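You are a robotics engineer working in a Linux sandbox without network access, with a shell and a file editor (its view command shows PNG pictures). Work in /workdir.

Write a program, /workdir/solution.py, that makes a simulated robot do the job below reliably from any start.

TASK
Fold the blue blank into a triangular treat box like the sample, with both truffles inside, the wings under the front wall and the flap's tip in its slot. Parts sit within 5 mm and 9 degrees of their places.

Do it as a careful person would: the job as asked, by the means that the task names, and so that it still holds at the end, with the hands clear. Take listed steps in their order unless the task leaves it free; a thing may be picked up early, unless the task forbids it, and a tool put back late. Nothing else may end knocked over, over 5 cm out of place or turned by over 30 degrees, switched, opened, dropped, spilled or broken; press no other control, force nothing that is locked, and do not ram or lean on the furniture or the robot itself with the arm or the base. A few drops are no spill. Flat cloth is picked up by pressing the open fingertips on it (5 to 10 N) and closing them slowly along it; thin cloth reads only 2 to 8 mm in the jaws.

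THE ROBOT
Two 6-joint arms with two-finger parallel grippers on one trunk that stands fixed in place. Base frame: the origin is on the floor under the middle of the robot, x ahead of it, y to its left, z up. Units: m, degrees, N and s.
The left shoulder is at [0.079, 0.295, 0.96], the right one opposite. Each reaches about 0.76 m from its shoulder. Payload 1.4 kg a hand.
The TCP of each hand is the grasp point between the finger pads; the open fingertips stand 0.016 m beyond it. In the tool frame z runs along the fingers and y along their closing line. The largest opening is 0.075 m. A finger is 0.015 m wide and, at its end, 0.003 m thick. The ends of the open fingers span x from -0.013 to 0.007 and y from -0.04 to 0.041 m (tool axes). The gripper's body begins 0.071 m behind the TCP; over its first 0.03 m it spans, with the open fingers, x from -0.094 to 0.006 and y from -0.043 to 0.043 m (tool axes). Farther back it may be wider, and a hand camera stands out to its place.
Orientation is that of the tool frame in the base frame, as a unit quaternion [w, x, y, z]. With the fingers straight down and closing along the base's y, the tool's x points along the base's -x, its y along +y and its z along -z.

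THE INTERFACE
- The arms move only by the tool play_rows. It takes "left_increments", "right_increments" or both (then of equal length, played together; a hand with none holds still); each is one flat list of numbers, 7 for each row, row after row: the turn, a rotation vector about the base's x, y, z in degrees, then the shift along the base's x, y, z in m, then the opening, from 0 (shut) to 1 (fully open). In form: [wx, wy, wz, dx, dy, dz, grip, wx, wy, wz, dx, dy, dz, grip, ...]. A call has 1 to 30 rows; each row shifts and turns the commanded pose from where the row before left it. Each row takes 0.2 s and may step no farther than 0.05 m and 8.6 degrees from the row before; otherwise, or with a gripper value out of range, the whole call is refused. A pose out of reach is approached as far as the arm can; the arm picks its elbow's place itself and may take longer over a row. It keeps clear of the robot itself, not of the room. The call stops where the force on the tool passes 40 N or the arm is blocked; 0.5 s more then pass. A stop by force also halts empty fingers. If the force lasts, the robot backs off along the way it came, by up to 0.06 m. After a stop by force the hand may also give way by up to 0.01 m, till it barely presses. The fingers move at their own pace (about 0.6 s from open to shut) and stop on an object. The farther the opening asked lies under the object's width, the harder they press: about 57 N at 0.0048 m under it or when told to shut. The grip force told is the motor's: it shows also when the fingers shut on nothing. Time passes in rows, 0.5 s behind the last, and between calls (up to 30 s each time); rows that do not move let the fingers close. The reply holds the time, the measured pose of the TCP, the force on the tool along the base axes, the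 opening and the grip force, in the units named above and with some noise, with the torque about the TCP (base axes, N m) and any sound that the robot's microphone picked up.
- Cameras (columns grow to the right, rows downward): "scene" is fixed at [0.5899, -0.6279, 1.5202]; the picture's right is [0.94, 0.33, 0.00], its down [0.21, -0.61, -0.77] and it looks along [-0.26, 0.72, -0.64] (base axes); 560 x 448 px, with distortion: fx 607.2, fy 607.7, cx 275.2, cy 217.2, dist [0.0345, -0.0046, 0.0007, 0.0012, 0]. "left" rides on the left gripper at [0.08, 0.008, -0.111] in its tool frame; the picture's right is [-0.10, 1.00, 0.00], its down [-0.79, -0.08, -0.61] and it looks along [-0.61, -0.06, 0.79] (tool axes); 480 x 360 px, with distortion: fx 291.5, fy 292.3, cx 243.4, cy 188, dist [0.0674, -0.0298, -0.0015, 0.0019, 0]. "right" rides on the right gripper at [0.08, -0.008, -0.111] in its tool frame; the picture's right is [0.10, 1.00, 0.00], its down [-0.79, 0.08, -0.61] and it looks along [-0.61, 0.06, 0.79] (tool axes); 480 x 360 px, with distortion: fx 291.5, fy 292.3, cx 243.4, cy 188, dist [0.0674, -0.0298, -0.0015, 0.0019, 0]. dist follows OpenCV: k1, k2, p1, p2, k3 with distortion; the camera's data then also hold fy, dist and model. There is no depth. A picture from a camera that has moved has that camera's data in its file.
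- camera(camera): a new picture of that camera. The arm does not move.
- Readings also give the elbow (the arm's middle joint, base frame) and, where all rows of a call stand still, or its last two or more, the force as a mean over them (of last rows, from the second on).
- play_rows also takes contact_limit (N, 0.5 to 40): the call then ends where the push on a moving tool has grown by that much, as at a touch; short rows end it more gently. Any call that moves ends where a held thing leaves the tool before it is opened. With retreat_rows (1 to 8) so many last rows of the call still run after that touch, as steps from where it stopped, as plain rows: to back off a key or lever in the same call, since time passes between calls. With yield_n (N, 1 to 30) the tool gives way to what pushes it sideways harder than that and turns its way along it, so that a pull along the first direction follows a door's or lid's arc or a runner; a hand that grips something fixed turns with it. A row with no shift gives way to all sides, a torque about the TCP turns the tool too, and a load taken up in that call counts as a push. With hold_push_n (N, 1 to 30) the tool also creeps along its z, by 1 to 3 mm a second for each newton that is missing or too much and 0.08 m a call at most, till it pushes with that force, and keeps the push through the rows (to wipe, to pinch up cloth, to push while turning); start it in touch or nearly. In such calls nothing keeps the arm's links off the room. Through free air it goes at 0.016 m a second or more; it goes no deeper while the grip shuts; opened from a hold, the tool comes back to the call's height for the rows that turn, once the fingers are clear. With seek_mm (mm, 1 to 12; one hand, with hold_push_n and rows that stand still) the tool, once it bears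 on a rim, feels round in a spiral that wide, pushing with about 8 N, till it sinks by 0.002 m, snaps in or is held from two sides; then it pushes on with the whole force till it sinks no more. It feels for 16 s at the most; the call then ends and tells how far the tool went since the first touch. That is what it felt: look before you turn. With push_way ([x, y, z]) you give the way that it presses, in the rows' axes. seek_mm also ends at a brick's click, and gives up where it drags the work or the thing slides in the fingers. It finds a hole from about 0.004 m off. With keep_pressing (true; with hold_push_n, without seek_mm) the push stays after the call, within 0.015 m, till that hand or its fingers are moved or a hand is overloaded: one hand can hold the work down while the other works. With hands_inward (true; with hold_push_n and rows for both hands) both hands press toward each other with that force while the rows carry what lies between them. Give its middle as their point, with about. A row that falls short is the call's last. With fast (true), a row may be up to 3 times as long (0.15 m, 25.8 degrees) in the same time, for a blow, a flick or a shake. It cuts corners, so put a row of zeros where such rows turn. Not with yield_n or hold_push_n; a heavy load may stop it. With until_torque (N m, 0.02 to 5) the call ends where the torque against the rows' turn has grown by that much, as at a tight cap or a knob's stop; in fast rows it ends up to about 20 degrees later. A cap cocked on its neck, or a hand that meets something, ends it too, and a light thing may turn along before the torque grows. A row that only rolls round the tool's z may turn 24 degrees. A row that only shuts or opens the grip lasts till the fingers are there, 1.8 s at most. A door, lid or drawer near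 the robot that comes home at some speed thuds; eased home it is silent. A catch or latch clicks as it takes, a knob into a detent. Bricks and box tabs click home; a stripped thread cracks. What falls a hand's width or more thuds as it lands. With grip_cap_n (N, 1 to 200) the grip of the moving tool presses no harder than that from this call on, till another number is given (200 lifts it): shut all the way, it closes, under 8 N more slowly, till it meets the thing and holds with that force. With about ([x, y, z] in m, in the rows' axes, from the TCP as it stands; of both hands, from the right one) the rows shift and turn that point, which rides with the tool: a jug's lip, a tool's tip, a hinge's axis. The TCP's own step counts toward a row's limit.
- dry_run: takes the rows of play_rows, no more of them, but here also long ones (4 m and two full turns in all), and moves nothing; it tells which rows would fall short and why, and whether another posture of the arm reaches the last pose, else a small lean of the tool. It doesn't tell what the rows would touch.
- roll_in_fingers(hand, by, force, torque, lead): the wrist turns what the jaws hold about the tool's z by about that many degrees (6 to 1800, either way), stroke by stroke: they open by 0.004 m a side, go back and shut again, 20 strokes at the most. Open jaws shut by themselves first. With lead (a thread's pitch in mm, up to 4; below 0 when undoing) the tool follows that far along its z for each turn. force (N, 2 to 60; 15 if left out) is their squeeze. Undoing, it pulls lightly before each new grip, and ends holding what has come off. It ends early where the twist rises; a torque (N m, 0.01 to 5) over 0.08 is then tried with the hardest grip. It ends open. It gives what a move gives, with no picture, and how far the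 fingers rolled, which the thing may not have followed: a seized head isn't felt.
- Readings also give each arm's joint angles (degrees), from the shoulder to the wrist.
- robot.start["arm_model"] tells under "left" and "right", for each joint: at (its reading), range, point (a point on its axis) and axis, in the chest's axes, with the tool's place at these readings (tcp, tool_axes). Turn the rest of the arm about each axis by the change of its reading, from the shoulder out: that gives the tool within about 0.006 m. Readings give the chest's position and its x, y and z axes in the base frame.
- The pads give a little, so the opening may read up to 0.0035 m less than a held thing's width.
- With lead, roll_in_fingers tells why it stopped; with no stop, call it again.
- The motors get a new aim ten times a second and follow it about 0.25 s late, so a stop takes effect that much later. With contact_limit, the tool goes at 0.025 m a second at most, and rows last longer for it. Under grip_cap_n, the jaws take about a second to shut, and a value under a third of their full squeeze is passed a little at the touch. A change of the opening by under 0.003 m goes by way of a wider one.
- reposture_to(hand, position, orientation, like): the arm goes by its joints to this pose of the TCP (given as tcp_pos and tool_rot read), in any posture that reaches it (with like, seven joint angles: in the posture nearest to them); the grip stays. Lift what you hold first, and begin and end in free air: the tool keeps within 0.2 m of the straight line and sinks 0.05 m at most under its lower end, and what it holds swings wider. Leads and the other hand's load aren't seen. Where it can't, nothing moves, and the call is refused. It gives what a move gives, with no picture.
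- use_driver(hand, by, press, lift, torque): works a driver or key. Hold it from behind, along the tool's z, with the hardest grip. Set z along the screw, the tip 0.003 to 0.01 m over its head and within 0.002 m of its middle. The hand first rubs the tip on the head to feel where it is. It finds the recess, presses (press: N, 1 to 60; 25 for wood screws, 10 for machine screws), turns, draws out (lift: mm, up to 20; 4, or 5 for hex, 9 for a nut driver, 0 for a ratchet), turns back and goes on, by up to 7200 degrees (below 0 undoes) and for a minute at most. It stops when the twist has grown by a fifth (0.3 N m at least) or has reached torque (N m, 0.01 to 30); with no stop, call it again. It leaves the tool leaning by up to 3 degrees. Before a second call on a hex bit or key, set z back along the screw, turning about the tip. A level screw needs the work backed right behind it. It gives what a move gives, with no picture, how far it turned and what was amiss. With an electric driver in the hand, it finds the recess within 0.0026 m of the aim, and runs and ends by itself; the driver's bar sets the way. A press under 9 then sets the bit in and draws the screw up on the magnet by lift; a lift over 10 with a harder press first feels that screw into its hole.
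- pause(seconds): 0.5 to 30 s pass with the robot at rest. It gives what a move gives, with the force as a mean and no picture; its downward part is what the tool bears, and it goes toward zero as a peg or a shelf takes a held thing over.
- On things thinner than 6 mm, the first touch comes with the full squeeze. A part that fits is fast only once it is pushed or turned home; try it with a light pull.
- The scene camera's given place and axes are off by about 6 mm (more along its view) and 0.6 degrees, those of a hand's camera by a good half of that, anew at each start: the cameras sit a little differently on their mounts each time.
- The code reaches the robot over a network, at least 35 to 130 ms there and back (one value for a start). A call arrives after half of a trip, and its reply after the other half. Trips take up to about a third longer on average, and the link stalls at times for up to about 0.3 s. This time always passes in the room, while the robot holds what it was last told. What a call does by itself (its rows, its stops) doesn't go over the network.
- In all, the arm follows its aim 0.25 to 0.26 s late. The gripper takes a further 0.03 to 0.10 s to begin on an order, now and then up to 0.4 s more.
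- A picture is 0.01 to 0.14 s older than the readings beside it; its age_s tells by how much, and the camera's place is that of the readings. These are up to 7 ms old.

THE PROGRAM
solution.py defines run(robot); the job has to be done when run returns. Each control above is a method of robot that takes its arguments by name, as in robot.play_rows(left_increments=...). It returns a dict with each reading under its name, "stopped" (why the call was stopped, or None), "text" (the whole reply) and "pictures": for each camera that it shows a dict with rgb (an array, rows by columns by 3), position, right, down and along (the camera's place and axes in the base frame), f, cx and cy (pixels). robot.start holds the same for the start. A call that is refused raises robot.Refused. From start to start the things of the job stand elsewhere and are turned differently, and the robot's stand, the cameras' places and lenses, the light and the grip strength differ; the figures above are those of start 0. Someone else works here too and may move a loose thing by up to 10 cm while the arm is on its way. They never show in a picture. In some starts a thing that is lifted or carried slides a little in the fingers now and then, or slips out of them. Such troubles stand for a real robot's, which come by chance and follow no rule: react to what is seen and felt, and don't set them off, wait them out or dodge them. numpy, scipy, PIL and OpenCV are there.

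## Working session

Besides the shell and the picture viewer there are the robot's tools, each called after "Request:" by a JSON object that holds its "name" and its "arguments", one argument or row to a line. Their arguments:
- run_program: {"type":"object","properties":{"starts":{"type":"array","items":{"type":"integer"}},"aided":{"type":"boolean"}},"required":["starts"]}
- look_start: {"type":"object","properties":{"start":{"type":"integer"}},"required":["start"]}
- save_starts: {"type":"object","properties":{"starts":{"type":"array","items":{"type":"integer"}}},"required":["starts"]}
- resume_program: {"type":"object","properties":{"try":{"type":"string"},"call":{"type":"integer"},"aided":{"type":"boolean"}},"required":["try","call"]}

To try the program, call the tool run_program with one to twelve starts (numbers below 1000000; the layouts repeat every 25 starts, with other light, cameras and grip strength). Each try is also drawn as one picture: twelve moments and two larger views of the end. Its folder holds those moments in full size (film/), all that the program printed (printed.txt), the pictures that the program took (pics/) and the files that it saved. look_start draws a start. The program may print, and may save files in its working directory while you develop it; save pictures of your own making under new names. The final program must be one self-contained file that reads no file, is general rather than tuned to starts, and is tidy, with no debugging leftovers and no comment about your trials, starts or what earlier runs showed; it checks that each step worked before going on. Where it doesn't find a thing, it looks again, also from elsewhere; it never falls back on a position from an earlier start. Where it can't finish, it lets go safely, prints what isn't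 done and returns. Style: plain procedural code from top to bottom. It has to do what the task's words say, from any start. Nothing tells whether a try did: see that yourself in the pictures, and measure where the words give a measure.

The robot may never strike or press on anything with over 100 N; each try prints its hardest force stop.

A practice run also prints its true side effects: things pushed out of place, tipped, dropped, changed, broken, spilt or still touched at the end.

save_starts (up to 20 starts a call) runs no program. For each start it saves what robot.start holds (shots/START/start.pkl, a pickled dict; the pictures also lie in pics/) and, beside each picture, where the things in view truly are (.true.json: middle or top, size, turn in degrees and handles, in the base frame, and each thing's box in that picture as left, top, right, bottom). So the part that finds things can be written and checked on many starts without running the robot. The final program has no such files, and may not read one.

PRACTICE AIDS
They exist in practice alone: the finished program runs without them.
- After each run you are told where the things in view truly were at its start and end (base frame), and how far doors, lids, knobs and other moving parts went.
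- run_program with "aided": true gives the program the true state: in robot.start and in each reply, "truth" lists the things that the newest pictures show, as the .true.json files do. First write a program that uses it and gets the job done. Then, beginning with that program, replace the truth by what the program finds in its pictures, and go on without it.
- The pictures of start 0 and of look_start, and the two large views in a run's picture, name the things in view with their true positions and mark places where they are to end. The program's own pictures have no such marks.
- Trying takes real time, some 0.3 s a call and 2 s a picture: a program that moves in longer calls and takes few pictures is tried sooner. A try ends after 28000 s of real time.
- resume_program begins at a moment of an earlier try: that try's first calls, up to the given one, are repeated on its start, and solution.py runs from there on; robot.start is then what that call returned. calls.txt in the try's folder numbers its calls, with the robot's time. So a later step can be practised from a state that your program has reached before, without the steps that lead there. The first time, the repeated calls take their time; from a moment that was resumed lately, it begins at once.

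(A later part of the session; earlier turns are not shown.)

```bash
cd /workdir && cat p2/d_shut.py && cat p2/c_ctl.py
```

```text
# ---------------------------------------------------------------- closing the box, with both hands
# The right hand's two fingertips push the front, the left hand pushes the back against them.

RIDGE = 72.2  # from the back's crease
PROP = 36  # where the left hand's lower finger bears on the back
BRACE = 2.5  # N with which the hands hold the walls shut


def polar(length, angle):
    return length * np.array([cos(angle), sin(angle)])


def at_front(angle, overlap, tilt, beyond=0):
    """The right hand's pose whose two open fingers hold the front at this angle, reaching overlap below its edge."""
    x, z = polar(LENGTH['front'], angle) - polar(overlap, max(126 - tilt, angle)) + polar(CARD / 2, angle - 90)
    return crease('front') @ shift(x - beyond, 0, z) @ turn_z(180) @ turn_y(-tilt) @ DOWN @ shift(x=7)


def at_back(angle, height, lean, tilt, beyond=0, bend=0, opening=0):
    """The left hand's pose, leaning outward, whose lower finger holds the back at this angle, height from its crease."""
    face = max(107 - lean, angle + bend)
    end = polar(RIDGE, angle) + polar(LENGTH['flap'], angle + bend)
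    off_face = polar(CARD / 2 + 3 * max(0, sin(180 - lean - face)), face - 90)
    x, z = end - polar(RIDGE + LENGTH['flap'] - height, face) + off_face - polar(opening / 2, -lean)
    return fingers(crease('back'), x - beyond, 0, z, -lean, tilt, outward(crease('back')))


def sweep_back(deepest=108):
    """The right hand pins the base while the left bends the raised back over with its shut fingers."""
    def pin():
        return blank()['base'] @ shift(0, -20, 0.5) @ turn_z(90) @ turn_y(-43) @ DOWN

    def under(angle, tilts, beyond=0):
        height, lean, tilt = (np.interp(angle, (24, 64), ends) for ends in ((104, 62), (34, 60), tilts))
        return at_back(angle, height, lean, tilt, beyond)

    def before():
        return under(angle_of('back'), tilts, -12)
    rest = rest_angle(deepest)
    tilts = choose('left', lambda t: [under(20, t, -12), under(rest - 8, t, -25), under(64, t), under(deepest, t)],
                   [(first, last) for first in TILTS for last in TILTS if last >= first], 'the back')
    aim('right', lambda: shift(z=90) @ pin() @ shift(z=-40), 30)
    move('right', pin() @ shift(z=-50), pin() @ shift(z=-8), opening=0, step=12)
    settle('right', 1.5)
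    move('right', pin(), press=9)
    st('pinned', 'right', cam='right')
    aim('left', lambda: shift(z=45) @ before(), 30)
    move('left', shift(z=25) @ before(), before(), opening=0, step=10)
    settle('left', 1.5)
    st('before', cam='left', name='back')
    move('left', *[under(a, tilts) for a in np.linspace(angle_of('back'), deepest, 16)], still=3)
    st('swept', cam='left', name='back')
    move('left', *[under(a, tilts) for a in np.linspace(deepest, rest - 8, 10)], under(rest - 8, tilts, -25), still=0)
    move('left', eased('left', shift(z=50) @ tip_pose('left', 'aim')), still=0)
    expect('back', rest, 6)
    move('right', pin() @ shift(z=-10), pin() @ shift(z=-70))
    may_have_moved(8, 4)


def flap_sweep(first, last):
    """Lean and opening with which the left hand's upper finger holds the flap at angles from first to last."""
    keys = []
    for angle in np.linspace(first, last, 25):
        x, z = polar(RIDGE - PROP, 120) + polar(22, 120 + angle) + polar(CARD / 2, 30 + angle) - polar(CARD / 2, 30)
        keys.append((angle, np.degrees(np.arctan2(z, -x)), np.hypot(x, z)))
    return np.array(keys)


def wall_stages():
    """The stages of shutting the walls.

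    Each holds the front's angle, the right hand's overlap, the back's angle, where the left hand bears on it,
    that hand's lean, the flap's give and the push. Low walls are pushed by their top edges, which cannot lift
    the blank. If the flap is bent, the front goes in ahead of it."""
    front, back = angle_of('front'), angle_of('back')
    overlap = min(27, LENGTH['front'] * sin(front) - 13)
    if angle_of('flap') < 12:
        stages = [(front, overlap, back, 96, 8, 0, 0), (max(front, 38), overlap, 86, 96, 12, 6, 0),
                  (max(front, 50), overlap, 95, 70, 50, 0, 0.4), (72, 27, 102, 45, 60, 0, 0.9),
                  (100, 27, 110, PROP, 60, 0, 1.5)]
    else:
        stages = [(front, overlap, back, 50, 60, 0, 0), (75, 27, back, 50, 60, 0, 0.4),
                  (95, 27, 88, 45, 60, 0, 0.9), (112, 27, 104, PROP, 60, 0, 1.5)]
    return np.array(stages + [(120, 27, 120, PROP, 60, 0, BRACE)])


def shut_walls():
    """Both hands push the walls shut against each other; gives the left hand's tilt."""
    def left(tilt):
        return at_back(*stages[0, 2:5], tilt, -8 - stages[0, 4] / 4)

    def right(tilt):
        return at_front(*stages[0, :2], tilt, -8)
    stages = wall_stages()
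    tilt = choose('left', lambda t: [shift(z=45) @ left(t), left(t), at_back(100, PROP, 60, t),
                                     at_back(120, PROP, 25, t, opening=32)], TILTS, 'the back')
    slant = choose('right', lambda t: [right(t), at_front(120, 27, t, 3)], (42, 45), 'the front')
    aim('right', lambda: shift(z=105) @ right(slant), FULL_OPENING)
    move('right', shift(z=40) @ right(slant), shift(z=10) @ right(slant), step=12)
    aim('left', lambda: shift(z=45) @ left(tilt) @ shift(z=8 - stages[0, 4]), 30)
    move('left', shift(z=30) @ left(tilt), left(tilt), opening=0, step=10)
    settle('left', 1.5)
    move('right', right(slant), step=5)
    settle('right', 1.5)
    st('before', cam='left', name='back')
    across, risen = blank()['base'][:3, 1], 0
    for first, last in zip(stages, stages[1:]):
        rows = {hand: [] for hand in HANDS}
        for front, overlap, *back, bend, push in np.linspace(first, last, 7)[1:]:
            rows['right'] += plan('right', [at_front(front, overlap + risen, slant)], push=push * across, step=30, turn=8)
            rows['left'] += plan('left', [at_back(*back, tilt, bend=bend)], push=-push * across, step=30, turn=8)
        play(rows, still=0)
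        risen = np.clip(tip_pose('right')[2, 3] - tip_pose('right', 'aim')[2, 3], 0, 15)
        st('pushed L %s %s R %s' % (where('left', 'back'), (inv(crease('back')) @ tip_pose('left', 'aim'))[:3, 3], (inv(crease('front')) @ tip_pose('right', 'aim'))[:3, 3]), 'right', cam='right', name='front')
    expect('front', rest_angle(120), 15)
    expect('back', rest_angle(130), 15)
    state['doubt']['flap'] = 30
    return tilt


def shut_flap(tilt):
    """The left hand opens along the back, turns its upper finger over the ridge and shuts till the tip has clicked home.

    It stops as soon as the jaws feel resistance: a tip that has missed its slot would be bent."""
    def turn_to(leans, widths, still, push=BRACE):
        poses = [at_back(120, PROP, lean, tilt, opening=width) for lean, width in zip(leans, widths)]
        move('left', *poses, opening=widths, push=-push * blank()['base'][:3, 1], still=still, cap=8)
    keys = flap_sweep(0, 120)
    turn_to([63] * 7 + [60, 55, 50, 45], np.minimum(np.arange(1, 12) / 7, 1) * keys[0, 2], 2)
    st('spread', cam='right', name='back')
    widths = np.arange(keys[0, 2], 33, -JAW_STEP)[1:]
    state['sounds'] = ''
    turn_to(np.interp(widths, keys[::-1, 2], keys[::-1, 1]), widths, 3)
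    st('flap', cam='right', name='back')
    for width in np.arange(widths[-1], 16, -JAW_STEP)[1:]:
        clicked = 'click' in state['sounds']
        if state['left']['squeeze'] > 3:
            break
        regardless(lambda: turn_to([18], [width], 3, BRACE / 2))
        st('home', cam='right', name='back')
        if clicked:
            break
    if 'click' in state['sounds']:
        expect_latched()
    may_have_moved(15, 8)
    regardless(lambda: play({'left': plan('left', [at_back(120, PROP, 25, tilt, opening=50)], 50),
                             'right': plan('right', [tip_pose('right', 'aim')])}))
    back_off('left', 60)
    back_off('right', 40)


def press_ends():
    """Both hands push the ends inward against each other, with the sides of their shut fingers."""
    def at_end(hand, angle, lean, tilt, side):
        x, z = polar(36, angle) + polar(3.5, angle - 90)
        return fingers(crease(hand + ' end'), x, 0, z, -lean, tilt, side)

    def beside(hand, *hold):
        return shift(*clear[hand] * crease(hand + ' end')[:3, 0]) @ at_end(hand, 90, *hold)
    clear = {hand: LENGTH['left end'] * max(0, cos(angle_of(hand + ' end'))) + 12 for hand in HANDS}
    angle = 94 if is_latched() else 100
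    options = {'left': [(22, 0, -1), (22, 12, -1), (22, 25, -1), (22, 25, 1), (22, 35, 1)],
               'right': [(lean, tilt, 1) for lean in (22, 17, 12) for tilt in (35, 40, 45, 50, 55)]}
    holds = {hand: choose(hand, lambda hold: [shift(z=35) @ beside(hand, *hold), at_end(hand, angle, *hold)],
                          options[hand], 'the %s end' % hand) for hand in HANDS}
    print('   holds', holds)
    for hand in HANDS[::-1]:
        aim(hand, lambda: shift(z=35) @ beside(hand, *holds[hand]), 30)
        move(hand, beside(hand, *holds[hand]), opening=0, step=10)
        settle(hand, 1.5)
        st('beside', hand, cam=hand, name=hand + ' end')
    goals = {hand: at_end(hand, angle, *holds[hand]) for hand in HANDS}
    for _ in range(2):
        play({hand: plan(hand, [goals[hand]], step=3) for hand in HANDS}, 4)
        st('pressed %s' % where('left', 'left end'), 'right', cam='right', name='right end')
        for hand in HANDS:
            outside = crease(hand + ' end')[:3, 0]
            short = np.clip(outside @ gap(goals[hand], tip_pose(hand))[:3], 0, 10)
            goals[hand] = shift(*-short * outside) @ goals[hand]
    for name in ENDS:
        expect(name, 92, 10)
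    may_have_moved(12, 8)
    play({hand: plan(hand, [shift(z=z) @ beside(hand, *holds[hand]) for z in (0, 35)], step=8) for hand in HANDS})
# ---------------------------------------------------------------- moving the arms

HANDS = ('left', 'right')
FULL_OPENING = 75.0
SQUEEZE = {'left': 200, 'right': 1.5}  # N; the right hand handles the soft truffles
FRICTION = np.radians([0.38, 1.3, 0.68, 0.95, 0.8, 0.72])  # how far a moving joint trails its command
FREE_AIR = 20  # N; the joints' friction alone reads less
STIFFNESS = np.array([80, 80, 80, 10, 10, 10]) * 1000.0  # N mm per radian
# corners of the gripper's body and camera, from the fingertips
BULK = [(x, y, z) for y in (-43, 43) for x, z in ((-98, -86), (2, -86), (-98, -130))] + [(96, -30, -120), (96, 30, -120)]

# The estimate: both arms' joint errors, the blank's place and its crease angles.
ERRORS = {'left': slice(0, 6), 'right': slice(6, 12)}
PLACE = slice(12, 15)
ANGLES = slice(15, 23)
SLOT_OF = {n: 15 + k for k, n in enumerate(FOLDS)}

state = {}  # the robot, both arms and what is known of the blank


class Trouble(Exception):
    """A step did not work."""


class Slipped(Trouble):
    """The jaws lost their hold."""


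def read_arm(reply, hand):
    """Take over a reply's readings."""
    arm = state[hand]
    w, x, y, z = reply[hand + '_tool_rot']
    pose = frame(Rotation.from_quat([x, y, z, w]).as_matrix(), np.array(reply[hand + '_tcp_pos']) * 1000) @ TIP
    arm['q'] = inverse(arm, pose, np.radians(reply[hand + '_joint angles'])[JOINTS])
    arm['width'], arm['squeeze'] = reply[hand + '_width'] * 1000, reply[hand + '_gripper_force']
    arm['force'], arm['torque'] = np.linalg.norm(reply[hand + '_ft_force']), np.array(reply[hand + '_torque'])


def set_up(robot):
    """Each arm has q (its joints as read), aim (where they should be) and command (the aim and its lead)."""
    state.update(robot=robot, estimate=np.zeros(23), sounds='', doubt={}, slack=1, inside=[], presses=0,
                 covariance=np.diag(np.array([1, 1.5, 1.5, 3, 3, 3] * 2 + [15, 15, 3] + [0.3] * 8) ** 2))
    state['tip as set'] = 0
    for hand in HANDS:
        arm = state[hand] = make_arm(robot.start, hand)
        read_arm(robot.start, hand)
        arm.update(command=arm['q'], aim=arm['q'], way=np.zeros(6), sag=np.zeros(6), press=0,
                   opening=FULL_OPENING, seen=False, midblue=0.015)


def errors(hand):
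    return np.radians(state['estimate'][ERRORS[hand]])


def tip_pose(hand, key='q'):
    """Where the fingertips truly are, or are aimed."""
    return forward(state[hand], state[hand][key] + errors(hand))


def joints_for(hand, pose, near):
    return inverse(state[hand], pose, near + errors(hand)) - errors(hand)


def heading(hand, point):
    """Direction and distance from the arm's shoulder to a point."""
    x, y = (point[:2] - state[hand]['point'][0][:2])
    return np.degrees(np.arctan2(y, x)), np.hypot(x, y)


def joint_room(arm, q):
    """Degrees to spare to the nearest joint limit; twice as many are wanted to a stretched elbow."""
    return min(np.degrees(np.r_[q - arm['range'][:, 0], arm['range'][:, 1] - q]).min(), np.degrees(q[2]) / 2 - 11)


def reaches(hand, q, pose):
    return np.abs(gap(forward(state[hand], q + errors(hand)), pose)).max() < 0.05


def leeway(hand, poses):
    """The least room, in degrees to a joint limit or mm of the gripper's body to the table, along the poses."""
    arm, room = state[hand], np.inf
    way, _ = heading(hand, poses[0][:3, 3])
    q = np.radians([way, 40, 70, 70, 90, 0])
    for pose in between(forward(arm, q), poses[0], 200, 30)[:-1]:
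        q = joints_for(hand, pose, q)
    for pose in poses:
        q = joints_for(hand, pose, q)
        if not reaches(hand, q, pose):
            return -90
        room = min(room, joint_room(arm, q), apply(pose, BULK)[:, 2].min() - TABLE - 5)
    return room


def choose(hand, poses_for, options, what):
    """The first option whose poses leave the arm good room, else the roomiest."""
    best, most = None, 4
    for option in options:
        room = leeway(hand, poses_for(option))
        if room >= 10:
            return option
        if room > most:
            best, most = option, room
    if best is None:
        raise Trouble('%s is out of reach' % what)
    return best


def play(rows_of, still=2, cap=None):
    """Send each hand its rows (joint command, opening), then some rows that stand still."""
    numbers = {hand: [] for hand in rows_of}
    for k in range(max(map(len, rows_of.values())) + still):
        steps = {}
        for hand, rows in rows_of.items():
            arm = state[hand]
            before = forward(arm, arm['command']) @ inv(TIP)
            arm['command'], arm['opening'] = rows[min(k, len(rows) - 1)]
            d = gap(before, forward(arm, arm['command']) @ inv(TIP))
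            steps[hand] = np.r_[np.degrees(d[3:]), d[:3] / 1000]
        parts = 1 + int(max(max(np.linalg.norm(s[:3]) / 8.4, np.linalg.norm(s[3:]) / 0.048) for s in steps.values()))
        for hand, s in steps.items():
            numbers[hand] += [[*(s / parts), np.clip(state[hand]['opening'] / FULL_OPENING, 0, 1)]] * parts
    count = len(numbers[hand])
    for chunk in np.array_split(np.arange(count), -(-count // 30)):
        increments = {hand + '_increments': np.array(rows)[chunk].ravel().tolist() for hand, rows in numbers.items()}
< truncated lines 310-317 >
...[hand]['q'], aim=state[hand]['q'], press=0)
            raise (Slipped if 'held thing' in stop else Trouble)('the arm was ' + stop)


def plan(hand, poses, opening=None, press=0, push=(0, 0, 0), step=20, turn=5):
    """Rows through the poses, leading the joints by their friction, a downward press and any other push (N).

    A press is taken off before the hand moves, and put on gently at the first pose."""
    arm, rows = state[hand], []

    def add(width):
        force = np.add(push, (0, 0, -arm['press']))
        lead = arm['sag'] + FRICTION * arm['way'] + force @ forward(arm, arm['aim'], True)[1][:3] / STIFFNESS
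        rows.append((arm['aim'] + lead, width))

    openings = np.broadcast_to(arm['opening'] if opening is None else opening, len(poses))
    previous = arm['q']
    if press < arm['press']:
        arm['press'] = press
        add(arm['opening'])
    for pose, width in zip(poses, openings):
        for point in between(tip_pose(hand, 'aim'), pose, step, turn):
            q = joints_for(hand, point, arm['aim'])
            if not reaches(hand, q, point) or joint_room(arm, q) < min(1, joint_room(arm, arm['q']) - 1):
                arm['aim'] = arm['q']
                raise Trouble('a pose is out of the %s arm\'s reach' % hand)
            arm['way'] = np.clip(arm['way'] + (q - previous) / np.radians(0.12), -1, 1)
            arm['aim'] = previous = q
            add(width)
        while arm['press'] < press:
            arm['press'] = min(press, arm['press'] + np.clip(arm['press'], 2, 6))
            add(width)
    return rows


def move(hand, *poses, still=2, cap=None, **how):
    play({hand: plan(hand, list(poses), **how)}, still, cap)


def note_sag(hand):
    """At rest in free air: what the joints trail their command by, beyond their friction."""
    arm = state[hand]
    lag = arm['command'] - arm['q']
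    if arm['force'] < FREE_AIR:
        kept = np.clip(arm['sag'], lag - FRICTION, lag + FRICTION)
        arm['sag'] = np.where(np.abs(arm['way']) == 1, lag - arm['way'] * FRICTION, kept)


def off_aim(hand):
    return np.linalg.norm(gap(tip_pose(hand), tip_pose(hand, 'aim'))[:3])


def settle(hand, tolerance=0.8):
    """Work the joints up to their aim, in free air."""
    arm = state[hand]
    for _ in range(4):
        note_sag(hand)
        if off_aim(hand) < tolerance or arm['force'] > FREE_AIR:
            return
        missing, levers = arm['aim'] - arm['q'], np.linalg.norm(forward(arm, arm['q'], True)[1][:3], axis=0)
        way = np.sign(missing) * (np.abs(missing) * levers > tolerance / 3)
        lead = arm['sag'] + FRICTION * way * np.where(way == arm['way'], 1, 0.8)
        arm['way'] = way
        play({hand: [(np.where(way, arm['aim'], arm['q']) + lead, arm['opening'])]})


def regardless(action):
    """Do something in which the jaws may well lose their hold, which stops the robot."""
    for _ in range(3):
        try:
            return action()
        except Slipped:
            continue


def grip(hand, opening, still=3, cap=None):
    play({hand: [(state[hand]['command'], opening)]}, still, cap)


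def eased(hand, pose):
    """The pose, its fingers tilted away from the shoulder as far as the arm's reach needs."""
    spot = shift(*pose[:3, 3]) @ turn_z(heading(hand, pose[:3, 3])[0])
    tilts = [spot @ turn_y(-tilt) @ inv(spot) @ pose for tilt in range(0, 61, 4)]
    return choose(hand, lambda tilted: [tilted], tilts, 'a pose')


def travel(hand, pose, opening=None, height=None):
    """Go to a pose by way of the free air over the blank."""
    arm, rows, height = state[hand], [], height or free_height()
    for k, stop in enumerate((tip_pose(hand, 'aim'), pose)):
        above = eased(hand, shift(z=max(0, TABLE + height - stop[2, 3])) @ stop)
        q = arm['aim']
        for point in between(tip_pose(hand, 'aim'), above, 100, 20):
            q = joints_for(hand, eased(hand, point) if k else point, q)
        stops = np.linspace(arm['aim'], q, 2 + int(np.degrees(np.abs(q - arm['aim']).max()) / 7))[1:]
        poses = [forward(arm, joints + errors(hand)) for joints in stops]
        dips = [k * (TABLE + height - point[2, 3]) for point in poses]
        poses = [eased(hand, shift(z=dip) @ point) if dip > 3 else point for point, dip in zip(poses, dips)]
        rows += plan(hand, poses, opening if k else None, step=45, turn=8)
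    play({hand: rows + plan(hand, [pose], opening, step=25, turn=7)})


def upright(hand, point, tilt):
    """A pose at the point, the fingers tilted away from the shoulder."""
    return shift(*point) @ turn_z(heading(hand, np.array(point))[0]) @ turn_y(-tilt) @ DOWN


def park(hand):
    travel(hand, upright(hand, (340, 400 if hand == 'left' else -400, TABLE + 190), 0))


# ---------------------------------------------------------------- keeping track of the blank


def blank():
    return panel_frames(state['estimate'][PLACE], state['estimate'][ANGLES])


def angle_of(name):
    return state['estimate'][SLOT_OF[name]]


def height_of(name):
    """How high a panel reaches over the table."""
    return apply(blank()[name], OUTLINE[name])[:, 2].max() - TABLE


def free_height():
    return max(90, max(map(height_of, NAMES)) + 30)


def crease(name):
    """Frame on a crease: x along the parent's plane toward the panel, y along the crease, z off the inner face."""
    return blank()[PANELS[name][0]] @ CREASE[name]


def expect(name, angle, spread):
    """Note the angle that a crease should have now, and how unsure that is."""
    k = SLOT_OF[name]
    state['estimate'][k] = angle
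    state['covariance'][k, :] = state['covariance'][:, k] = 0
    state['covariance'][k, k] = 0.3 ** 2
    state['doubt'][name] = spread


def may_have_moved(distance, turn):
    """Widen the next picture's search for the blank's place."""
    state['doubt']['place'] = np.maximum(state['doubt'].get('place', 0), (distance, turn))


def may_have_bent(*names):
    """Have the next picture searched for these creases' angles."""
    state['doubt'].update({name: max(6, state['doubt'].get(name, 0)) for name in names})


def is_latched():
    """Only the tip in its slot keeps the back this far over."""
    return angle_of('back') > 105


def expect_latched():
    for name in FOLDS:
        expect(name, 120 if name in ('front', 'back', 'flap') else 92, 2)


def camera_place(arm, picture):
    """Where the camera sits on the hand, going by the fully open fingertips in its picture; None if they do not show."""
    ends = np.array([[2, -39.3, 0], [2, 39.3, 0]])
    pixels = [fingertip_pixel(picture, guess) for guess in project(picture, arm['mount_read'], ends)]
    if pixels[0] is None or pixels[1] is None:
        return None
    d = rays(picture, arm['mount_read'], pixels)
    depth = np.linalg.lstsq(np.c_[-d[0], d[1]], ends[1] - ends[0], rcond=None)[0]
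    place = ends.mean(0) - depth @ d / 2
    return place if np.linalg.norm(place - arm['mount_read'][:3, 3]) < 20 else None


def calibrate_camera(hand):
    """Take pictures over several spots until two agree on the camera's place, and park the hand."""
    arm, places = state[hand], []
    for x, y in ((440, 320), (340, 400), (440, 420), (470, 240), (380, 260), (300, 330), (500, 340), (400, 480)):
        travel(hand, eased(hand, upright(hand, (x, y if hand == 'left' else -y, TABLE + 190), 0)), FULL_OPENING)
        place = camera_place(arm, state['robot'].camera(camera=hand)['pictures'][hand])
        if place is None:
            continue
        for other in places:
            if np.linalg.norm(place - other) < 1.2:
                arm['mount'] = frame(arm['mount_read'][:3, :3], (place + other) / 2)
                return park(hand)
        places.append(place)
    raise Trouble('the %s camera does not show the fingertips' % hand)


def search(picture, blue, sharp, view, estimate, doubt):
    """Scan the doubtful place and angles for the best match with the picture."""
    known = np.isfinite(blue).astype(np.float32)
    blurred = cv2.GaussianBlur(np.nan_to_num(blue), (0, 0), 2) / (cv2.GaussianBlur(known, (0, 0), 2) + 1e-6)
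    blurred[known == 0] = np.nan
    lines = np.clip((cv2.dilate(sharp, np.ones((5, 5), np.uint8)) - 0.01) * 60, 0, 1) + 0 * blue
    estimate = estimate.copy()
    distance, turn = doubt['place']
    cell = max(2.5, distance / 12)
    grid = np.stack(np.meshgrid(*[np.arange(-distance, distance + 0.1, cell)] * 2), -1).reshape(-1, 2)
    trials = []
    for yaw in np.linspace(-turn, turn, 1 + 2 * int(np.ceil(turn / 2.5))):
        camera, frames = view(estimate + np.eye(23)[14] * yaw)
        index, _, normal, step = expected_edges(picture, camera, frames)
        if step.any():
            shifted = rim_points(frames, index[step > 0]) + np.c_[grid, np.zeros(len(grid))][:, None]
            pixels = project(picture, camera, shifted)
            scores = np.nansum(step_support(blurred, pixels, normal[step > 0], 2 + cell), -1)
            trials.append((scores.max(), *grid[scores.argmax()], yaw))
    if trials:
        estimate[PLACE] += max(trials)[1:]
    for name in FOLDS:
        if doubt[name] > 4:
            trials, now = [], estimate[SLOT_OF[name]]
            for change in np.arange(-3, max(110, now + 20), 6 if name == 'tip' else 3) - now:
                _, pixels, normal, step = expected_edges(picture, *view(estimate + np.eye(23)[SLOT_OF[name]] * change))
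                support = np.where(step == 1, step_support(blurred, pixels, normal, 3), sample(lines, pixels))
                crowd = np.maximum(0, 1 - np.linalg.norm(pixels - pixels[:, None], axis=2) / 7).sum(1)
                score = np.nansum((support - 0.35) / crowd * np.where(step == 0.5, 0.4, 1))
                trials.append((score - 2.5 * np.log1p((change / doubt[name]) ** 2), change))
            estimate[SLOT_OF[name]] += max(trials)[1]
    return estimate


def fit_picture(hand, picture, doubt):
    """The estimate and covariance that fit the picture, and per panel how many plain edge points match and show."""
    arm, blue, sharp, prior = state[hand], blueness(picture), sharpness(picture), state['estimate']
    q = inverse(arm, camera_pose(picture) @ inv(arm['mount_read']), arm['q'])
    drift = np.zeros(23)
    drift[ERRORS[hand]] = np.array([0.15, 0.15, 0.15, 0.6, 0.4, 0.3]) * doubt.get('arm', 1)
    drift[PLACE] = np.array(doubt['place'])[[0, 0, 1]] / 2 if 'place' in doubt else 0.2
    drift[ANGLES] = [doubt.get(n, 0.5) for n in FOLDS]
    information = np.linalg.inv(state['covariance'] + np.diag(drift ** 2))

    def view(x):
        return forward(arm, q + np.radians(x[ERRORS[hand]])) @ arm['mount'], panel_frames(x[PLACE], x[ANGLES])

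    def across(x):
        camera, frames = view(x)
        return (project(picture, camera, rim_points(frames, index[found])) * normal[found]).sum(1)

    def seen_from_camera(x):
        camera, frames = view(x)
        return (inv(camera) @ frames['base'])[:3, 3]

    J = np.stack([seen_from_camera(prior + d) - seen_from_camera(prior) for d in np.eye(23) * 0.01], 1) / 0.01
    blur = np.sqrt(np.trace(J @ state['covariance'] @ J.T)) + 2 * (doubt.get('arm', 1) - 1)
    scan = np.maximum(doubt.get('place', 0), np.clip((2 * blur, blur / 2), (2.5, 1), (45, 10)))
    unsure = np.hypot(np.sqrt(np.diag(state['covariance'])), drift)[ANGLES]
    x = search(picture, blue, sharp, view, prior, dict(zip(FOLDS, unsure), place=scan))
    prior = np.r_[prior[:ANGLES.start], x[ANGLES]]
    for reach in (20, 14, 9, 6, 4, 3, 3)[2 if blur < 4 and scan[0] < 40 else 0:]:
        index, pixels, normal, step = expected_edges(picture, *view(x))
        if len(index) < 20:
            return None
        offset = np.where(step > 0, find_steps(blue, pixels, normal, step, reach),
                          find_lines(sharp, pixels, normal, min(reach, 6)))
        offset[np.isnan(sample(blue, pixels))] = np.nan
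        found = np.isfinite(offset)
        if found.sum() < 20:
            return None
        here = across(x)
        J = np.stack([across(x + d) - here for d in np.eye(23) * 0.01], 1) / 0.01
        change = np.zeros(23)
        for _ in range(5):
            miss = offset[found] - J @ change
            weight = np.maximum(step[found], 0.5) ** 2 / (1 + (miss * 4 / reach) ** 2) / (reach / 1.5) ** 2
            change = np.linalg.solve(information + (J.T * weight) @ J,
                                     (J.T * weight) @ offset[found] + information @ (prior - x))
        x = x + change
    plain = (step == 1) & np.isfinite(sample(blue, pixels + 4 * normal) + sample(blue, pixels - 4 * normal))
    matched = np.bincount(RIM_OWNER[index[found][plain[found] & (np.abs(miss) < 1.5)]], minlength=len(NAMES))
    shown = np.bincount(RIM_OWNER[index[plain]], minlength=len(NAMES))
    state['fits'] = state.get('fits', []) + [dict(x=x, view=view(x), picture=picture, blur=blur, pixels=pixels, found=found, miss=miss, matched=matched, shown=shown)]
    evidence = step[found][np.abs(miss) < 1.5].sum()
    big = np.array(NAMES) != 'tip'
    share = 1 - (shown - matched)[big].sum() / (shown[big].sum() + 8)
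    worth = (2 * matched - shown).sum() + cover(picture, blue - arm['midblue'], *view(x), 8) / 2
    midblue = np.median(sample(blue, pixels[plain & found])) if matched.sum() > 20 else arm['midblue']
    return dict(estimate=x, covariance=np.linalg.inv(information + (J.T * weight) @ J), matched=matched, shown=shown,
                evidence=evidence, share=share, worth=worth, midblue=midblue)


def look(hand):
    """Fit the blank to a new picture of the hand's camera and update the estimate; False if it does not fit.

    If the fit is poor, others are tried in which more has changed than expected; they must do clearly better."""
    arm, fits = state[hand], []
    note_sag(hand)
    picture = arm['picture'] = state['robot'].camera(camera=hand)['pictures'][hand]
    wider = {**state['doubt'], 'arm': 4, 'place': np.maximum(state['doubt'].get('place', 0), (45, 12))}
    for handicap, doubt in ((0, state['doubt']), (10, wider)):
        fit = fit_picture(hand, picture, doubt)
        if fit is None:
            continue
        astray = [n for n, matched, shown in zip(FOLDS, fit['matched'][1:], fit['shown'][1:]) if shown > 2 * matched + 3]
        parents = {PANELS[n][0]: 12 for n in astray if n != 'tip'}
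        again = astray and fit_picture(hand, picture, {**doubt, **parents, **dict.fromkeys(astray, 25)})
        least = 25 if np.max(doubt.get('place', 0)) < 50 else 70
        fits += [(each['worth'] - handicap - extra, each) for extra, each in ((0, fit), (6, again))
                 if each and each['evidence'] >= least and each['share'] >= 0.75]
        if fit['evidence'] >= least and fit['share'] >= 0.9:
            break
    if not fits:
        return False
    fit = max(fits, key=lambda pair: pair[0])[1]
    state.update(estimate=fit['estimate'], covariance=fit['covariance'], doubt={})
    arm.update(seen=True, midblue=0.7 * arm['midblue'] + 0.3 * fit['midblue'])
    return True
```

```bash
cd /workdir && cat p2/a_geom.py && cat p2/b_vis.py
```

```text
"""Fold the blue blank into a triangular treat box with both truffles inside.

The left hand creases the ends, the wings, the flap's tip and the long walls. The right hand
puts the truffles in. Both then push the walls shut, and the left presses the tip into its slot.

A model of the blank (its place and its crease angles) and of the arms' reading errors is fitted
to the hand cameras' pictures after every step; a step is repeated until the pictures show it done.
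"""
import cv2
import numpy as np
from scipy.spatial.transform import Rotation

# ---------------------------------------------------------------- geometry
# Lengths are in mm and angles in degrees, except joint angles (radians).


def rot(vector):
    return cv2.Rodrigues(np.asarray(vector, float))[0]


def rotvec(R):
    return Rotation.from_matrix(R).as_rotvec()


def frame(R=np.eye(3), p=(0, 0, 0)):
    T = np.eye(4)
    T[:3, :3], T[:3, 3] = R, p
    return T


def shift(x=0, y=0, z=0):
    return frame(p=(x, y, z))


def turn_x(angle):
    return frame(rot([np.radians(angle), 0, 0]))


def turn_y(angle):
    return frame(rot([0, np.radians(angle), 0]))


def turn_z(angle):
    return frame(rot([0, 0, np.radians(angle)]))


def inv(T):
    return frame(T[:3, :3].T, -T[:3, :3].T @ T[:3, 3])


def apply(T, points):
    return np.asarray(points, float) @ T[:3, :3].T + T[:3, 3]


def nearest_rotation(M):
    U, _, V = np.linalg.svd(M)
    return U @ V


def gap(A, B):
    """Shift and rotation vector that lead from pose A to pose B."""
    return np.r_[B[:3, 3] - A[:3, 3], rotvec(B[:3, :3] @ A[:3, :3].T)]


def between(A, B, step, turn):
    """Poses from A (left out) to B, at most step and turn apart."""
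    d = gap(A, B)
    n = int(np.ceil(max(1, np.linalg.norm(d[:3]) / step, np.degrees(np.linalg.norm(d[3:])) / turn)))
    return [frame(rot(d[3:] * t) @ A[:3, :3], A[:3, 3] + d[:3] * t) for t in np.arange(1, n + 1) / n]


def sin(angle):
    return np.sin(np.radians(angle))


def cos(angle):
    return np.cos(np.radians(angle))


def wrap(angle):
    return (angle + 180) % 360 - 180


# ---------------------------------------------------------------- the blank
# Its frame: origin in the middle of the base, x along the ridge, y toward the back wall.

TABLE = 750.0
CARD = 1.5
# name: parent, a point on the crease, the way the flat panel points from it, flat outline
PANELS = {
    'base': (None, (0, 0), 0, [(-50, -35), (50, -35), (50, 35), (-50, 35)]),
    'front': ('base', (0, -35), -90, [(-50, -35), (-50, -103), (50, -103), (50, -35)]),
    'back': ('base', (0, 35), 90, [(50, 35), (50, 107.2), (-50, 107.2), (-50, 35)]),
    'flap': ('back', (0, 107.2), 90, [(50, 107.2), (9.05, 151.35), (-9.05, 151.35), (-50, 107.2)]),
    'tip': ('flap', (0, 151.35), 90, [(9.05, 151.35), (5.9, 160.5), (-5.9, 160.5), (-9.05, 151.35)]),
    'right end': ('base', (50, 0), 0, [(50, -33.4), (108.4, 0), (50, 33.4)]),
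    'left end': ('base', (-50, 0), 180, [(-50, 33.4), (-108.4, 0), (-50, -33.4)]),
    'right wing': ('right end', (79.3, -16.65), -60, [(55.5, -30.4), (68.8, -47.6), (103, -27.9), (103.15, -2.9)]),
    'left wing': ('left end', (-79.3, -16.65), -120, [(-103.15, -2.9), (-103, -27.9), (-68.8, -47.6), (-55.5, -30.4)]),
}
NAMES = list(PANELS)
FOLDS = NAMES[1:]
ENDS = ('left end', 'right end')
PATTERNED = ('front', 'flap')
CREASE = {n: shift(*point, CARD / 2) @ turn_z(way) for n, (_, point, way, _) in PANELS.items()}
OUTLINE = {n: np.c_[v[3], np.full(len(v[3]), CARD / 2)] for n, v in PANELS.items()}


def panel_frames(place, angles):
    """For each panel the transform from the flat blank to the room."""
    frames = {'base': shift(place[0], place[1], TABLE) @ turn_z(place[2])}
    for n, angle in zip(FOLDS, angles):
        frames[n] = frames[PANELS[n][0]] @ CREASE[n] @ turn_y(-angle) @ inv(CREASE[n])
    return frames


def rest_angle(deepest):
    """Where a crease springs back to from its deepest fold."""
    return max(0.0, 0.61 * (deepest - 18))


def rim_samples():
    """Points along the panels' edges, with each one's panel and its edge's direction."""
    owner, points, along = [], [], []
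    for k, n in enumerate(NAMES):
        for a, b in zip(OUTLINE[n], np.roll(OUTLINE[n], -1, 0)):
            length = np.linalg.norm(b - a)
            for s in np.linspace(2.5, length - 2.5, int(length / (1.5 if n == 'tip' else 3.5))):
                owner.append(k)
                along.append((b - a) / length)
                points.append(a + s * along[-1])
    return np.array(owner), np.array(points), np.array(along)


RIM_OWNER, RIM, RIM_ALONG = rim_samples()


# ---------------------------------------------------------------- arm model

JOINTS = [0, 1, 3, 4, 5, 6]
TIP = shift(4, 0, 15)
DOWN = frame(np.diag([-1.0, 1, -1]))


def make_arm(start, hand):
    model, chest = start['arm_model'][hand], np.array(start['chest position'])
    axes = np.array(model['axis'])[JOINTS]
    side = 1 if hand == 'left' else -1
    camera_axes = [[-0.0975 * side, -0.7871, -0.609], [0.9952, -0.077 * side, -0.0597 * side], [0, -0.612, 0.7908]]
    return dict(zero=np.radians(model['at'])[JOINTS], range=np.radians(model['range'])[JOINTS],
                axis=axes / np.linalg.norm(axes, axis=1)[:, None], point=(np.array(model['point'])[JOINTS] + chest) * 1000,
                tool=frame(nearest_rotation(np.array(model['tool_axes']).T), (np.array(model['tcp']) + chest) * 1000) @ TIP,
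                mount_read=inv(TIP) @ frame(nearest_rotation(camera_axes), (80, 8 * side, -111)))


def forward(arm, q, jacobian=False):
    """Pose of the point between the fingertips."""
    T, axes, points = np.eye(4), [], []
    for axis, point, angle in zip(arm['axis'], arm['point'], q - arm['zero']):
        axes.append(T[:3, :3] @ axis)
        points.append(apply(T, point))
        R = rot(axis * angle)
        T = T @ frame(R, point - R @ point)
    T = T @ arm['tool']
    if jacobian:
        return T, np.vstack([np.cross(axes, T[:3, 3] - points).T, np.transpose(axes)])
    return T


def inverse(arm, pose, q):
    weight = np.array([1e-3] * 3 + [1] * 3)
    for _ in range(30):
        T, J = forward(arm, q, True)
        error, J = gap(T, pose) * weight, J * weight[:, None]
        if np.abs(error).max() < 1e-6:
            break
        step = np.linalg.solve(J.T @ J + 1e-6 * np.eye(6), J.T @ error)
        q = q + step * min(1, 0.4 / np.abs(step).max())
    return q


# ---------------------------------------------------------------- pictures


def camera_pose(picture):
    axes = np.c_[picture['right'], picture['down'], picture['along']]
    return frame(nearest_rotation(axes), np.array(picture['position']) * 1000)


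def project(picture, camera, points):
    local = apply(inv(camera), points)
    x, y = np.moveaxis(local[..., :2] / np.maximum(local[..., 2:], 1), -1, 0)
    k1, k2, p1, p2, _ = picture['dist']
    r2 = np.minimum(x * x + y * y, 2.0)
    radial = 1 + k1 * r2 + k2 * r2 * r2
    return np.stack([picture['f'] * (x * radial + 2 * p1 * x * y + p2 * (r2 + 2 * x * x)) + picture['cx'],
                     picture['fy'] * (y * radial + p1 * (r2 + 2 * y * y) + 2 * p2 * x * y) + picture['cy']], -1)


def rays(picture, camera, pixels):
    K = np.array([[picture['f'], 0, picture['cx']], [0, picture['fy'], picture['cy']], [0, 0, 1]])
    flat = cv2.undistortPoints(np.asarray(pixels, float).reshape(-1, 1, 2), K, np.array(picture['dist']))[:, 0]
    return np.c_[flat, np.ones(len(flat))] @ camera[:3, :3].T


def sample(image, pixels):
    """Image values at the pixels; NaN outside."""
    if not pixels.size:
        return np.zeros(pixels.shape[:-1])
    grid = pixels.astype(np.float32).reshape(len(pixels), -1, 2)
    values = cv2.remap(image, grid[..., 0], grid[..., 1], cv2.INTER_LINEAR,
                       borderMode=cv2.BORDER_CONSTANT, borderValue=np.nan)
    return values.reshape(pixels.shape[:-1])


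def blueness(picture):
    """How much bluer than red each pixel is; NaN on the dark robot."""
    rgb = picture['rgb'].astype(np.float32)
    blue = (rgb[..., 2] - rgb[..., 0]) / (rgb.sum(2) + 30)
    smooth = cv2.GaussianBlur(rgb, (0, 0), 0.8)
    dark = ((smooth.max(2) < 95) & (np.ptp(smooth, axis=2) < 22)).astype(np.uint8)
    dark = cv2.dilate(cv2.morphologyEx(dark, cv2.MORPH_OPEN, np.ones((3, 3), np.uint8)), np.ones((5, 5), np.uint8))
    blue[dark > 0] = np.nan
    return blue


def sharpness(picture):
    """How much faster the colour changes at each pixel than in its surroundings, as a share of itself."""
    light = np.log(cv2.GaussianBlur(picture['rgb'].astype(np.float32), (0, 0), 1) + 20)
    slope = np.sqrt(np.square(np.gradient(light, axis=(0, 1))).sum(0).mean(2))
    return slope - cv2.blur(cv2.erode(slope, np.ones((9, 9), np.uint8)), (9, 9))


def first_hit(frames, origin, directions):
    """For each ray the first panel it meets (-1: none) and how blue that face is."""
    depth, panel, level = np.full(len(directions), np.inf), np.full(len(directions), -1), np.zeros(len(directions))
    for k, n in enumerate(NAMES):
        o, d = apply(inv(frames[n]), origin), directions @ frames[n][:3, :3]
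        t = (CARD / 2 - o[2]) / (d[:, 2] + 1e-12)
        corner = OUTLINE[n][:, :2]
        side = np.roll(corner, -1, 0) - corner
        offset = (o[:2] + t[:, None] * d[:, :2])[:, None] - corner
        hit = (side[:, 0] * offset[..., 1] >= side[:, 1] * offset[..., 0]).all(1) & (t > 0) & (t < depth)
        depth[hit], panel[hit], level[hit] = t[hit], k, 0.5 if o[2] < 0 and n in PATTERNED else 1
    return panel, level


def rim_points(frames, chosen=slice(None), ahead=0):
    """The edge points in the room, shifted along their edges by ahead."""
    T = np.array([frames[n] for n in NAMES])[RIM_OWNER[chosen]]
    return np.einsum('nij,nj->ni', T[:, :3, :3], RIM[chosen] + ahead * RIM_ALONG[chosen]) + T[:, :3, 3]


def expected_edges(picture, camera, frames):
    """Rim points that should show: index, pixel, normal toward the less blue side, step in blueness (0: blue on blue)."""
    points = rim_points(frames)
    pixels = project(picture, camera, points)
    along = project(picture, camera, rim_points(frames, ahead=0.5)) - pixels
    normal = np.c_[along[:, 1], -along[:, 0]] / (np.linalg.norm(along, axis=1)[:, None] + 1e-9)
    probes = np.concatenate([pixels + k * normal for k in (-3.5, -1, 1, 3.5)])
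    panel, level = (v.reshape(4, -1) for v in first_hit(frames, camera[:3, 3], rays(picture, camera, probes)))
    step = level[1] - level[2]
    good = ((panel[1] == RIM_OWNER) | (panel[2] == RIM_OWNER)) & (level[0] == level[1]) & (level[2] == level[3])
    faces = np.array([frames[n][:3, 2] for n in NAMES])
    angled = np.abs((faces[panel[1]] * faces[panel[2]]).sum(1)) < 0.8
    shaded = (level.min(0) == 1) & (panel[0] == panel[1]) & (panel[2] == panel[3]) & angled
    good &= ((step != 0) | shaded & (points[:, 2] > TABLE + 4)) & (apply(inv(camera), points)[:, 2] > 30)
    good &= ((pixels > 4) & (pixels < np.array(picture['rgb'].shape[1::-1]) - 5)).all(1)
    index = np.nonzero(good)[0]
    return index, pixels[index], normal[index] * np.where(step[index, None] < 0, -1, 1), np.abs(step[index])


def find_steps(blue, pixels, normal, step, reach):
    """How far along its normal each expected step lies; NaN where there is none."""
    offsets = np.arange(-reach - 3, reach + 3.01, 0.5)
    line = pixels[:, None] + offsets[:, None] * normal[:, None]
    profile = sum(sample(blue, line + k * normal[:, None, ::-1] * [-1, 1]) for k in (-1, 0, 1)) / 3
    windows = np.lib.stride_tricks.sliding_window_view(profile, 13, axis=1)
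    drop = np.nan_to_num(windows[..., :6].mean(2) - windows[..., 7:].mean(2), nan=-1)
    best = (drop * (1 - 0.3 * (offsets[6:-6] / reach) ** 2)).argmax(1)
    window, drop = windows[np.arange(len(best)), best], drop[np.arange(len(best)), best]
    high, low = window[:, :2].mean(1), window[:, -2:].mean(1)
    fine = (((window - low[:, None]) / (high - low + 1e-9)[:, None]).sum(1) - 6.5) / 2
    found = (drop > 0.06 * step) & (best > 0) & (best < len(offsets) - 13) & (np.abs(fine) < 2)
    return np.where(found, offsets[best + 6] + fine, np.nan)


def find_lines(sharp, pixels, normal, reach):
    """How far along its normal each expected change of shade lies; NaN where there is none."""
    offsets = np.arange(-reach - 2.5, reach + 2.51, 0.5)
    profile = np.nan_to_num(sample(sharp, pixels[:, None] + offsets[:, None] * normal[:, None]))
    windows = np.lib.stride_tricks.sliding_window_view(profile, 11, axis=1)
    best = (windows.mean(2) * (1 - 0.3 * (offsets[5:-5] / reach) ** 2)).argmax(1)
    window = windows[np.arange(len(best)), best]
    fine = window ** 2 @ np.linspace(-2.5, 2.5, 11) / ((window ** 2).sum(1) + 1e-9)
    return np.where((window.max(1) > 0.016) & (np.abs(fine) < 1), offsets[best + 5] + fine, np.nan)


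def step_support(blurred, pixels, normal, reach):
    """How well a blurred picture supports each expected step, from -1 to 1."""
    drop = sample(blurred, pixels - reach * normal) - sample(blurred, pixels + reach * normal)
    return np.clip(drop / 0.12, -1, 1)


def cover(picture, tint, camera, frames, cell):
    """How many blue cells (tint over 0) the blank covers, less those where its blue faces would lie on something else."""
    rows, columns = (v.ravel() for v in np.mgrid[cell // 2:tint.shape[0]:cell, cell // 2:tint.shape[1]:cell])
    level = first_hit(frames, camera[:3, 3], rays(picture, camera, np.c_[columns, rows]))[1]
    seen = np.nan_to_num(np.clip(tint[rows, columns] * 20, -1, 1))
    return seen[level == 1].sum() + np.maximum(seen[level == 0.5], 0).sum()


def fingertip_pixel(picture, guess):
    """The end of the dark finger that points up the picture near guess, or None."""
    zoom, left, top = 6, int(guess[0]) - 32, int(guess[1]) - 28
    grey = picture['rgb'][top:top + 64, left:left + 64].astype(np.float32).mean(2)
    dark, bright = np.percentile(grey[-10:], 8), np.median(grey[:30])
    if bright - dark < 50:
        return None
    mask = cv2.resize(grey, None, fx=zoom, fy=zoom, interpolation=cv2.INTER_CUBIC) < (dark + bright) / 2
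    labels = cv2.connectedComponents(cv2.morphologyEx(mask.astype(np.uint8), cv2.MORPH_OPEN, np.ones((11, 11), np.uint8)))[1]
    mask = labels == np.bincount(labels[-1], minlength=2)[1:].argmax() + 1
    width = mask.sum(1)
    end = np.argmax(width >= 3 * zoom)
    if not (zoom <= end <= 54 * zoom and 4 * zoom < width[end + 2 * zoom] < 10 * zoom):
        return None
    column = np.nonzero(mask[end + zoom:end + 2 * zoom])[1].mean()
    return np.array([left + (column + 0.5) / zoom - 0.5, top + end / zoom - 0.5])


def flat_blank(picture):
    """How well a flat blank fits the picture at best (1: wholly), and at which place (x, y, yaw)."""
    camera, cell, corner, half = camera_pose(picture), 3, np.array([130, -330]), 60
    x, y = np.meshgrid(corner[0] + cell * np.arange(250), corner[1] + cell * np.arange(290))
    plan = sample(blueness(picture), project(picture, camera, np.stack([x, y, np.full(x.shape, TABLE)], -1)))
    plan = np.nan_to_num(np.clip((plan - np.nanmedian(plan) - 0.09) * 30, -1, 1))
    found = []
    for yaw in range(-180, 180, 4):
        shape = np.zeros((2 * half + 1, 2 * half + 1), np.uint8)
        for outline in OUTLINE.values():
            cv2.fillPoly(shape, [np.round(apply(turn_z(yaw), outline)[:, :2] / cell + half).astype(np.int32)], 1)
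        border = cv2.dilate(shape, np.ones((9, 9), np.uint8)) - shape
        scores = cv2.matchTemplate(plan, (shape / shape.sum() - border / border.sum()).astype(np.float32) / 2, cv2.TM_CCORR)
        row, column = np.unravel_index(scores.argmax(), scores.shape)
        found.append((float(scores.max()), (*(corner + cell * (np.array([column, row]) + half)), yaw)))
    return max(found)


def gold_balls(picture, camera, height):
    """Middles of the gold things that would be as big as a truffle at this height over the table."""
    rgb = cv2.GaussianBlur(picture['rgb'].astype(np.float32), (0, 0), 0.7)
    gold = (rgb[..., 1] - rgb[..., 2]) / (rgb.sum(2) + 30)
    mask = cv2.morphologyEx((gold > 0.11).astype(np.uint8), cv2.MORPH_CLOSE, np.ones((3, 3), np.uint8))
    cv2.drawContours(mask, cv2.findContours(mask, cv2.RETR_EXTERNAL, cv2.CHAIN_APPROX_NONE)[0], -1, 1, cv2.FILLED)
    if not len(rows):
        return []
    depth, gold = cv2.distanceTransform(mask, cv2.DIST_L2, 5)[rows, columns], gold[rows, columns]
    directions = rays(picture, camera, np.c_[columns, rows])
    lengths = np.linalg.norm(directions, axis=1)
    directions, solid_angles = directions / lengths[:, None], 1 / (lengths ** 3 * picture['f'] ** 2)
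    depth[(directions[:, 2] > -0.4) | (gold < 0.11)] = 0
    balls = []
    while depth.max() > 3:
        seed = near = depth.argmax(keepdims=True)
        for _ in range(6):
            axis = solid_angles[near] @ directions[near]
            middle = camera[:3, 3] + axis * (TABLE + height - camera[2, 3]) / axis[2]
            off = np.linalg.norm(np.cross(directions, middle - camera[:3, 3]), axis=1)
            near = off < 13
        depth[seed] = depth[off < 20] = 0
        areas = solid_angles * np.sum((middle - camera[:3, 3]) ** 2)
        if areas[near].sum() > 260 and areas[~near & (off < 21)].sum() < 190 and np.percentile(gold[near], 75) > 0.16:
            balls += [middle] if all(np.linalg.norm(middle - ball) > 17 for ball in balls) else []
    return balls
```

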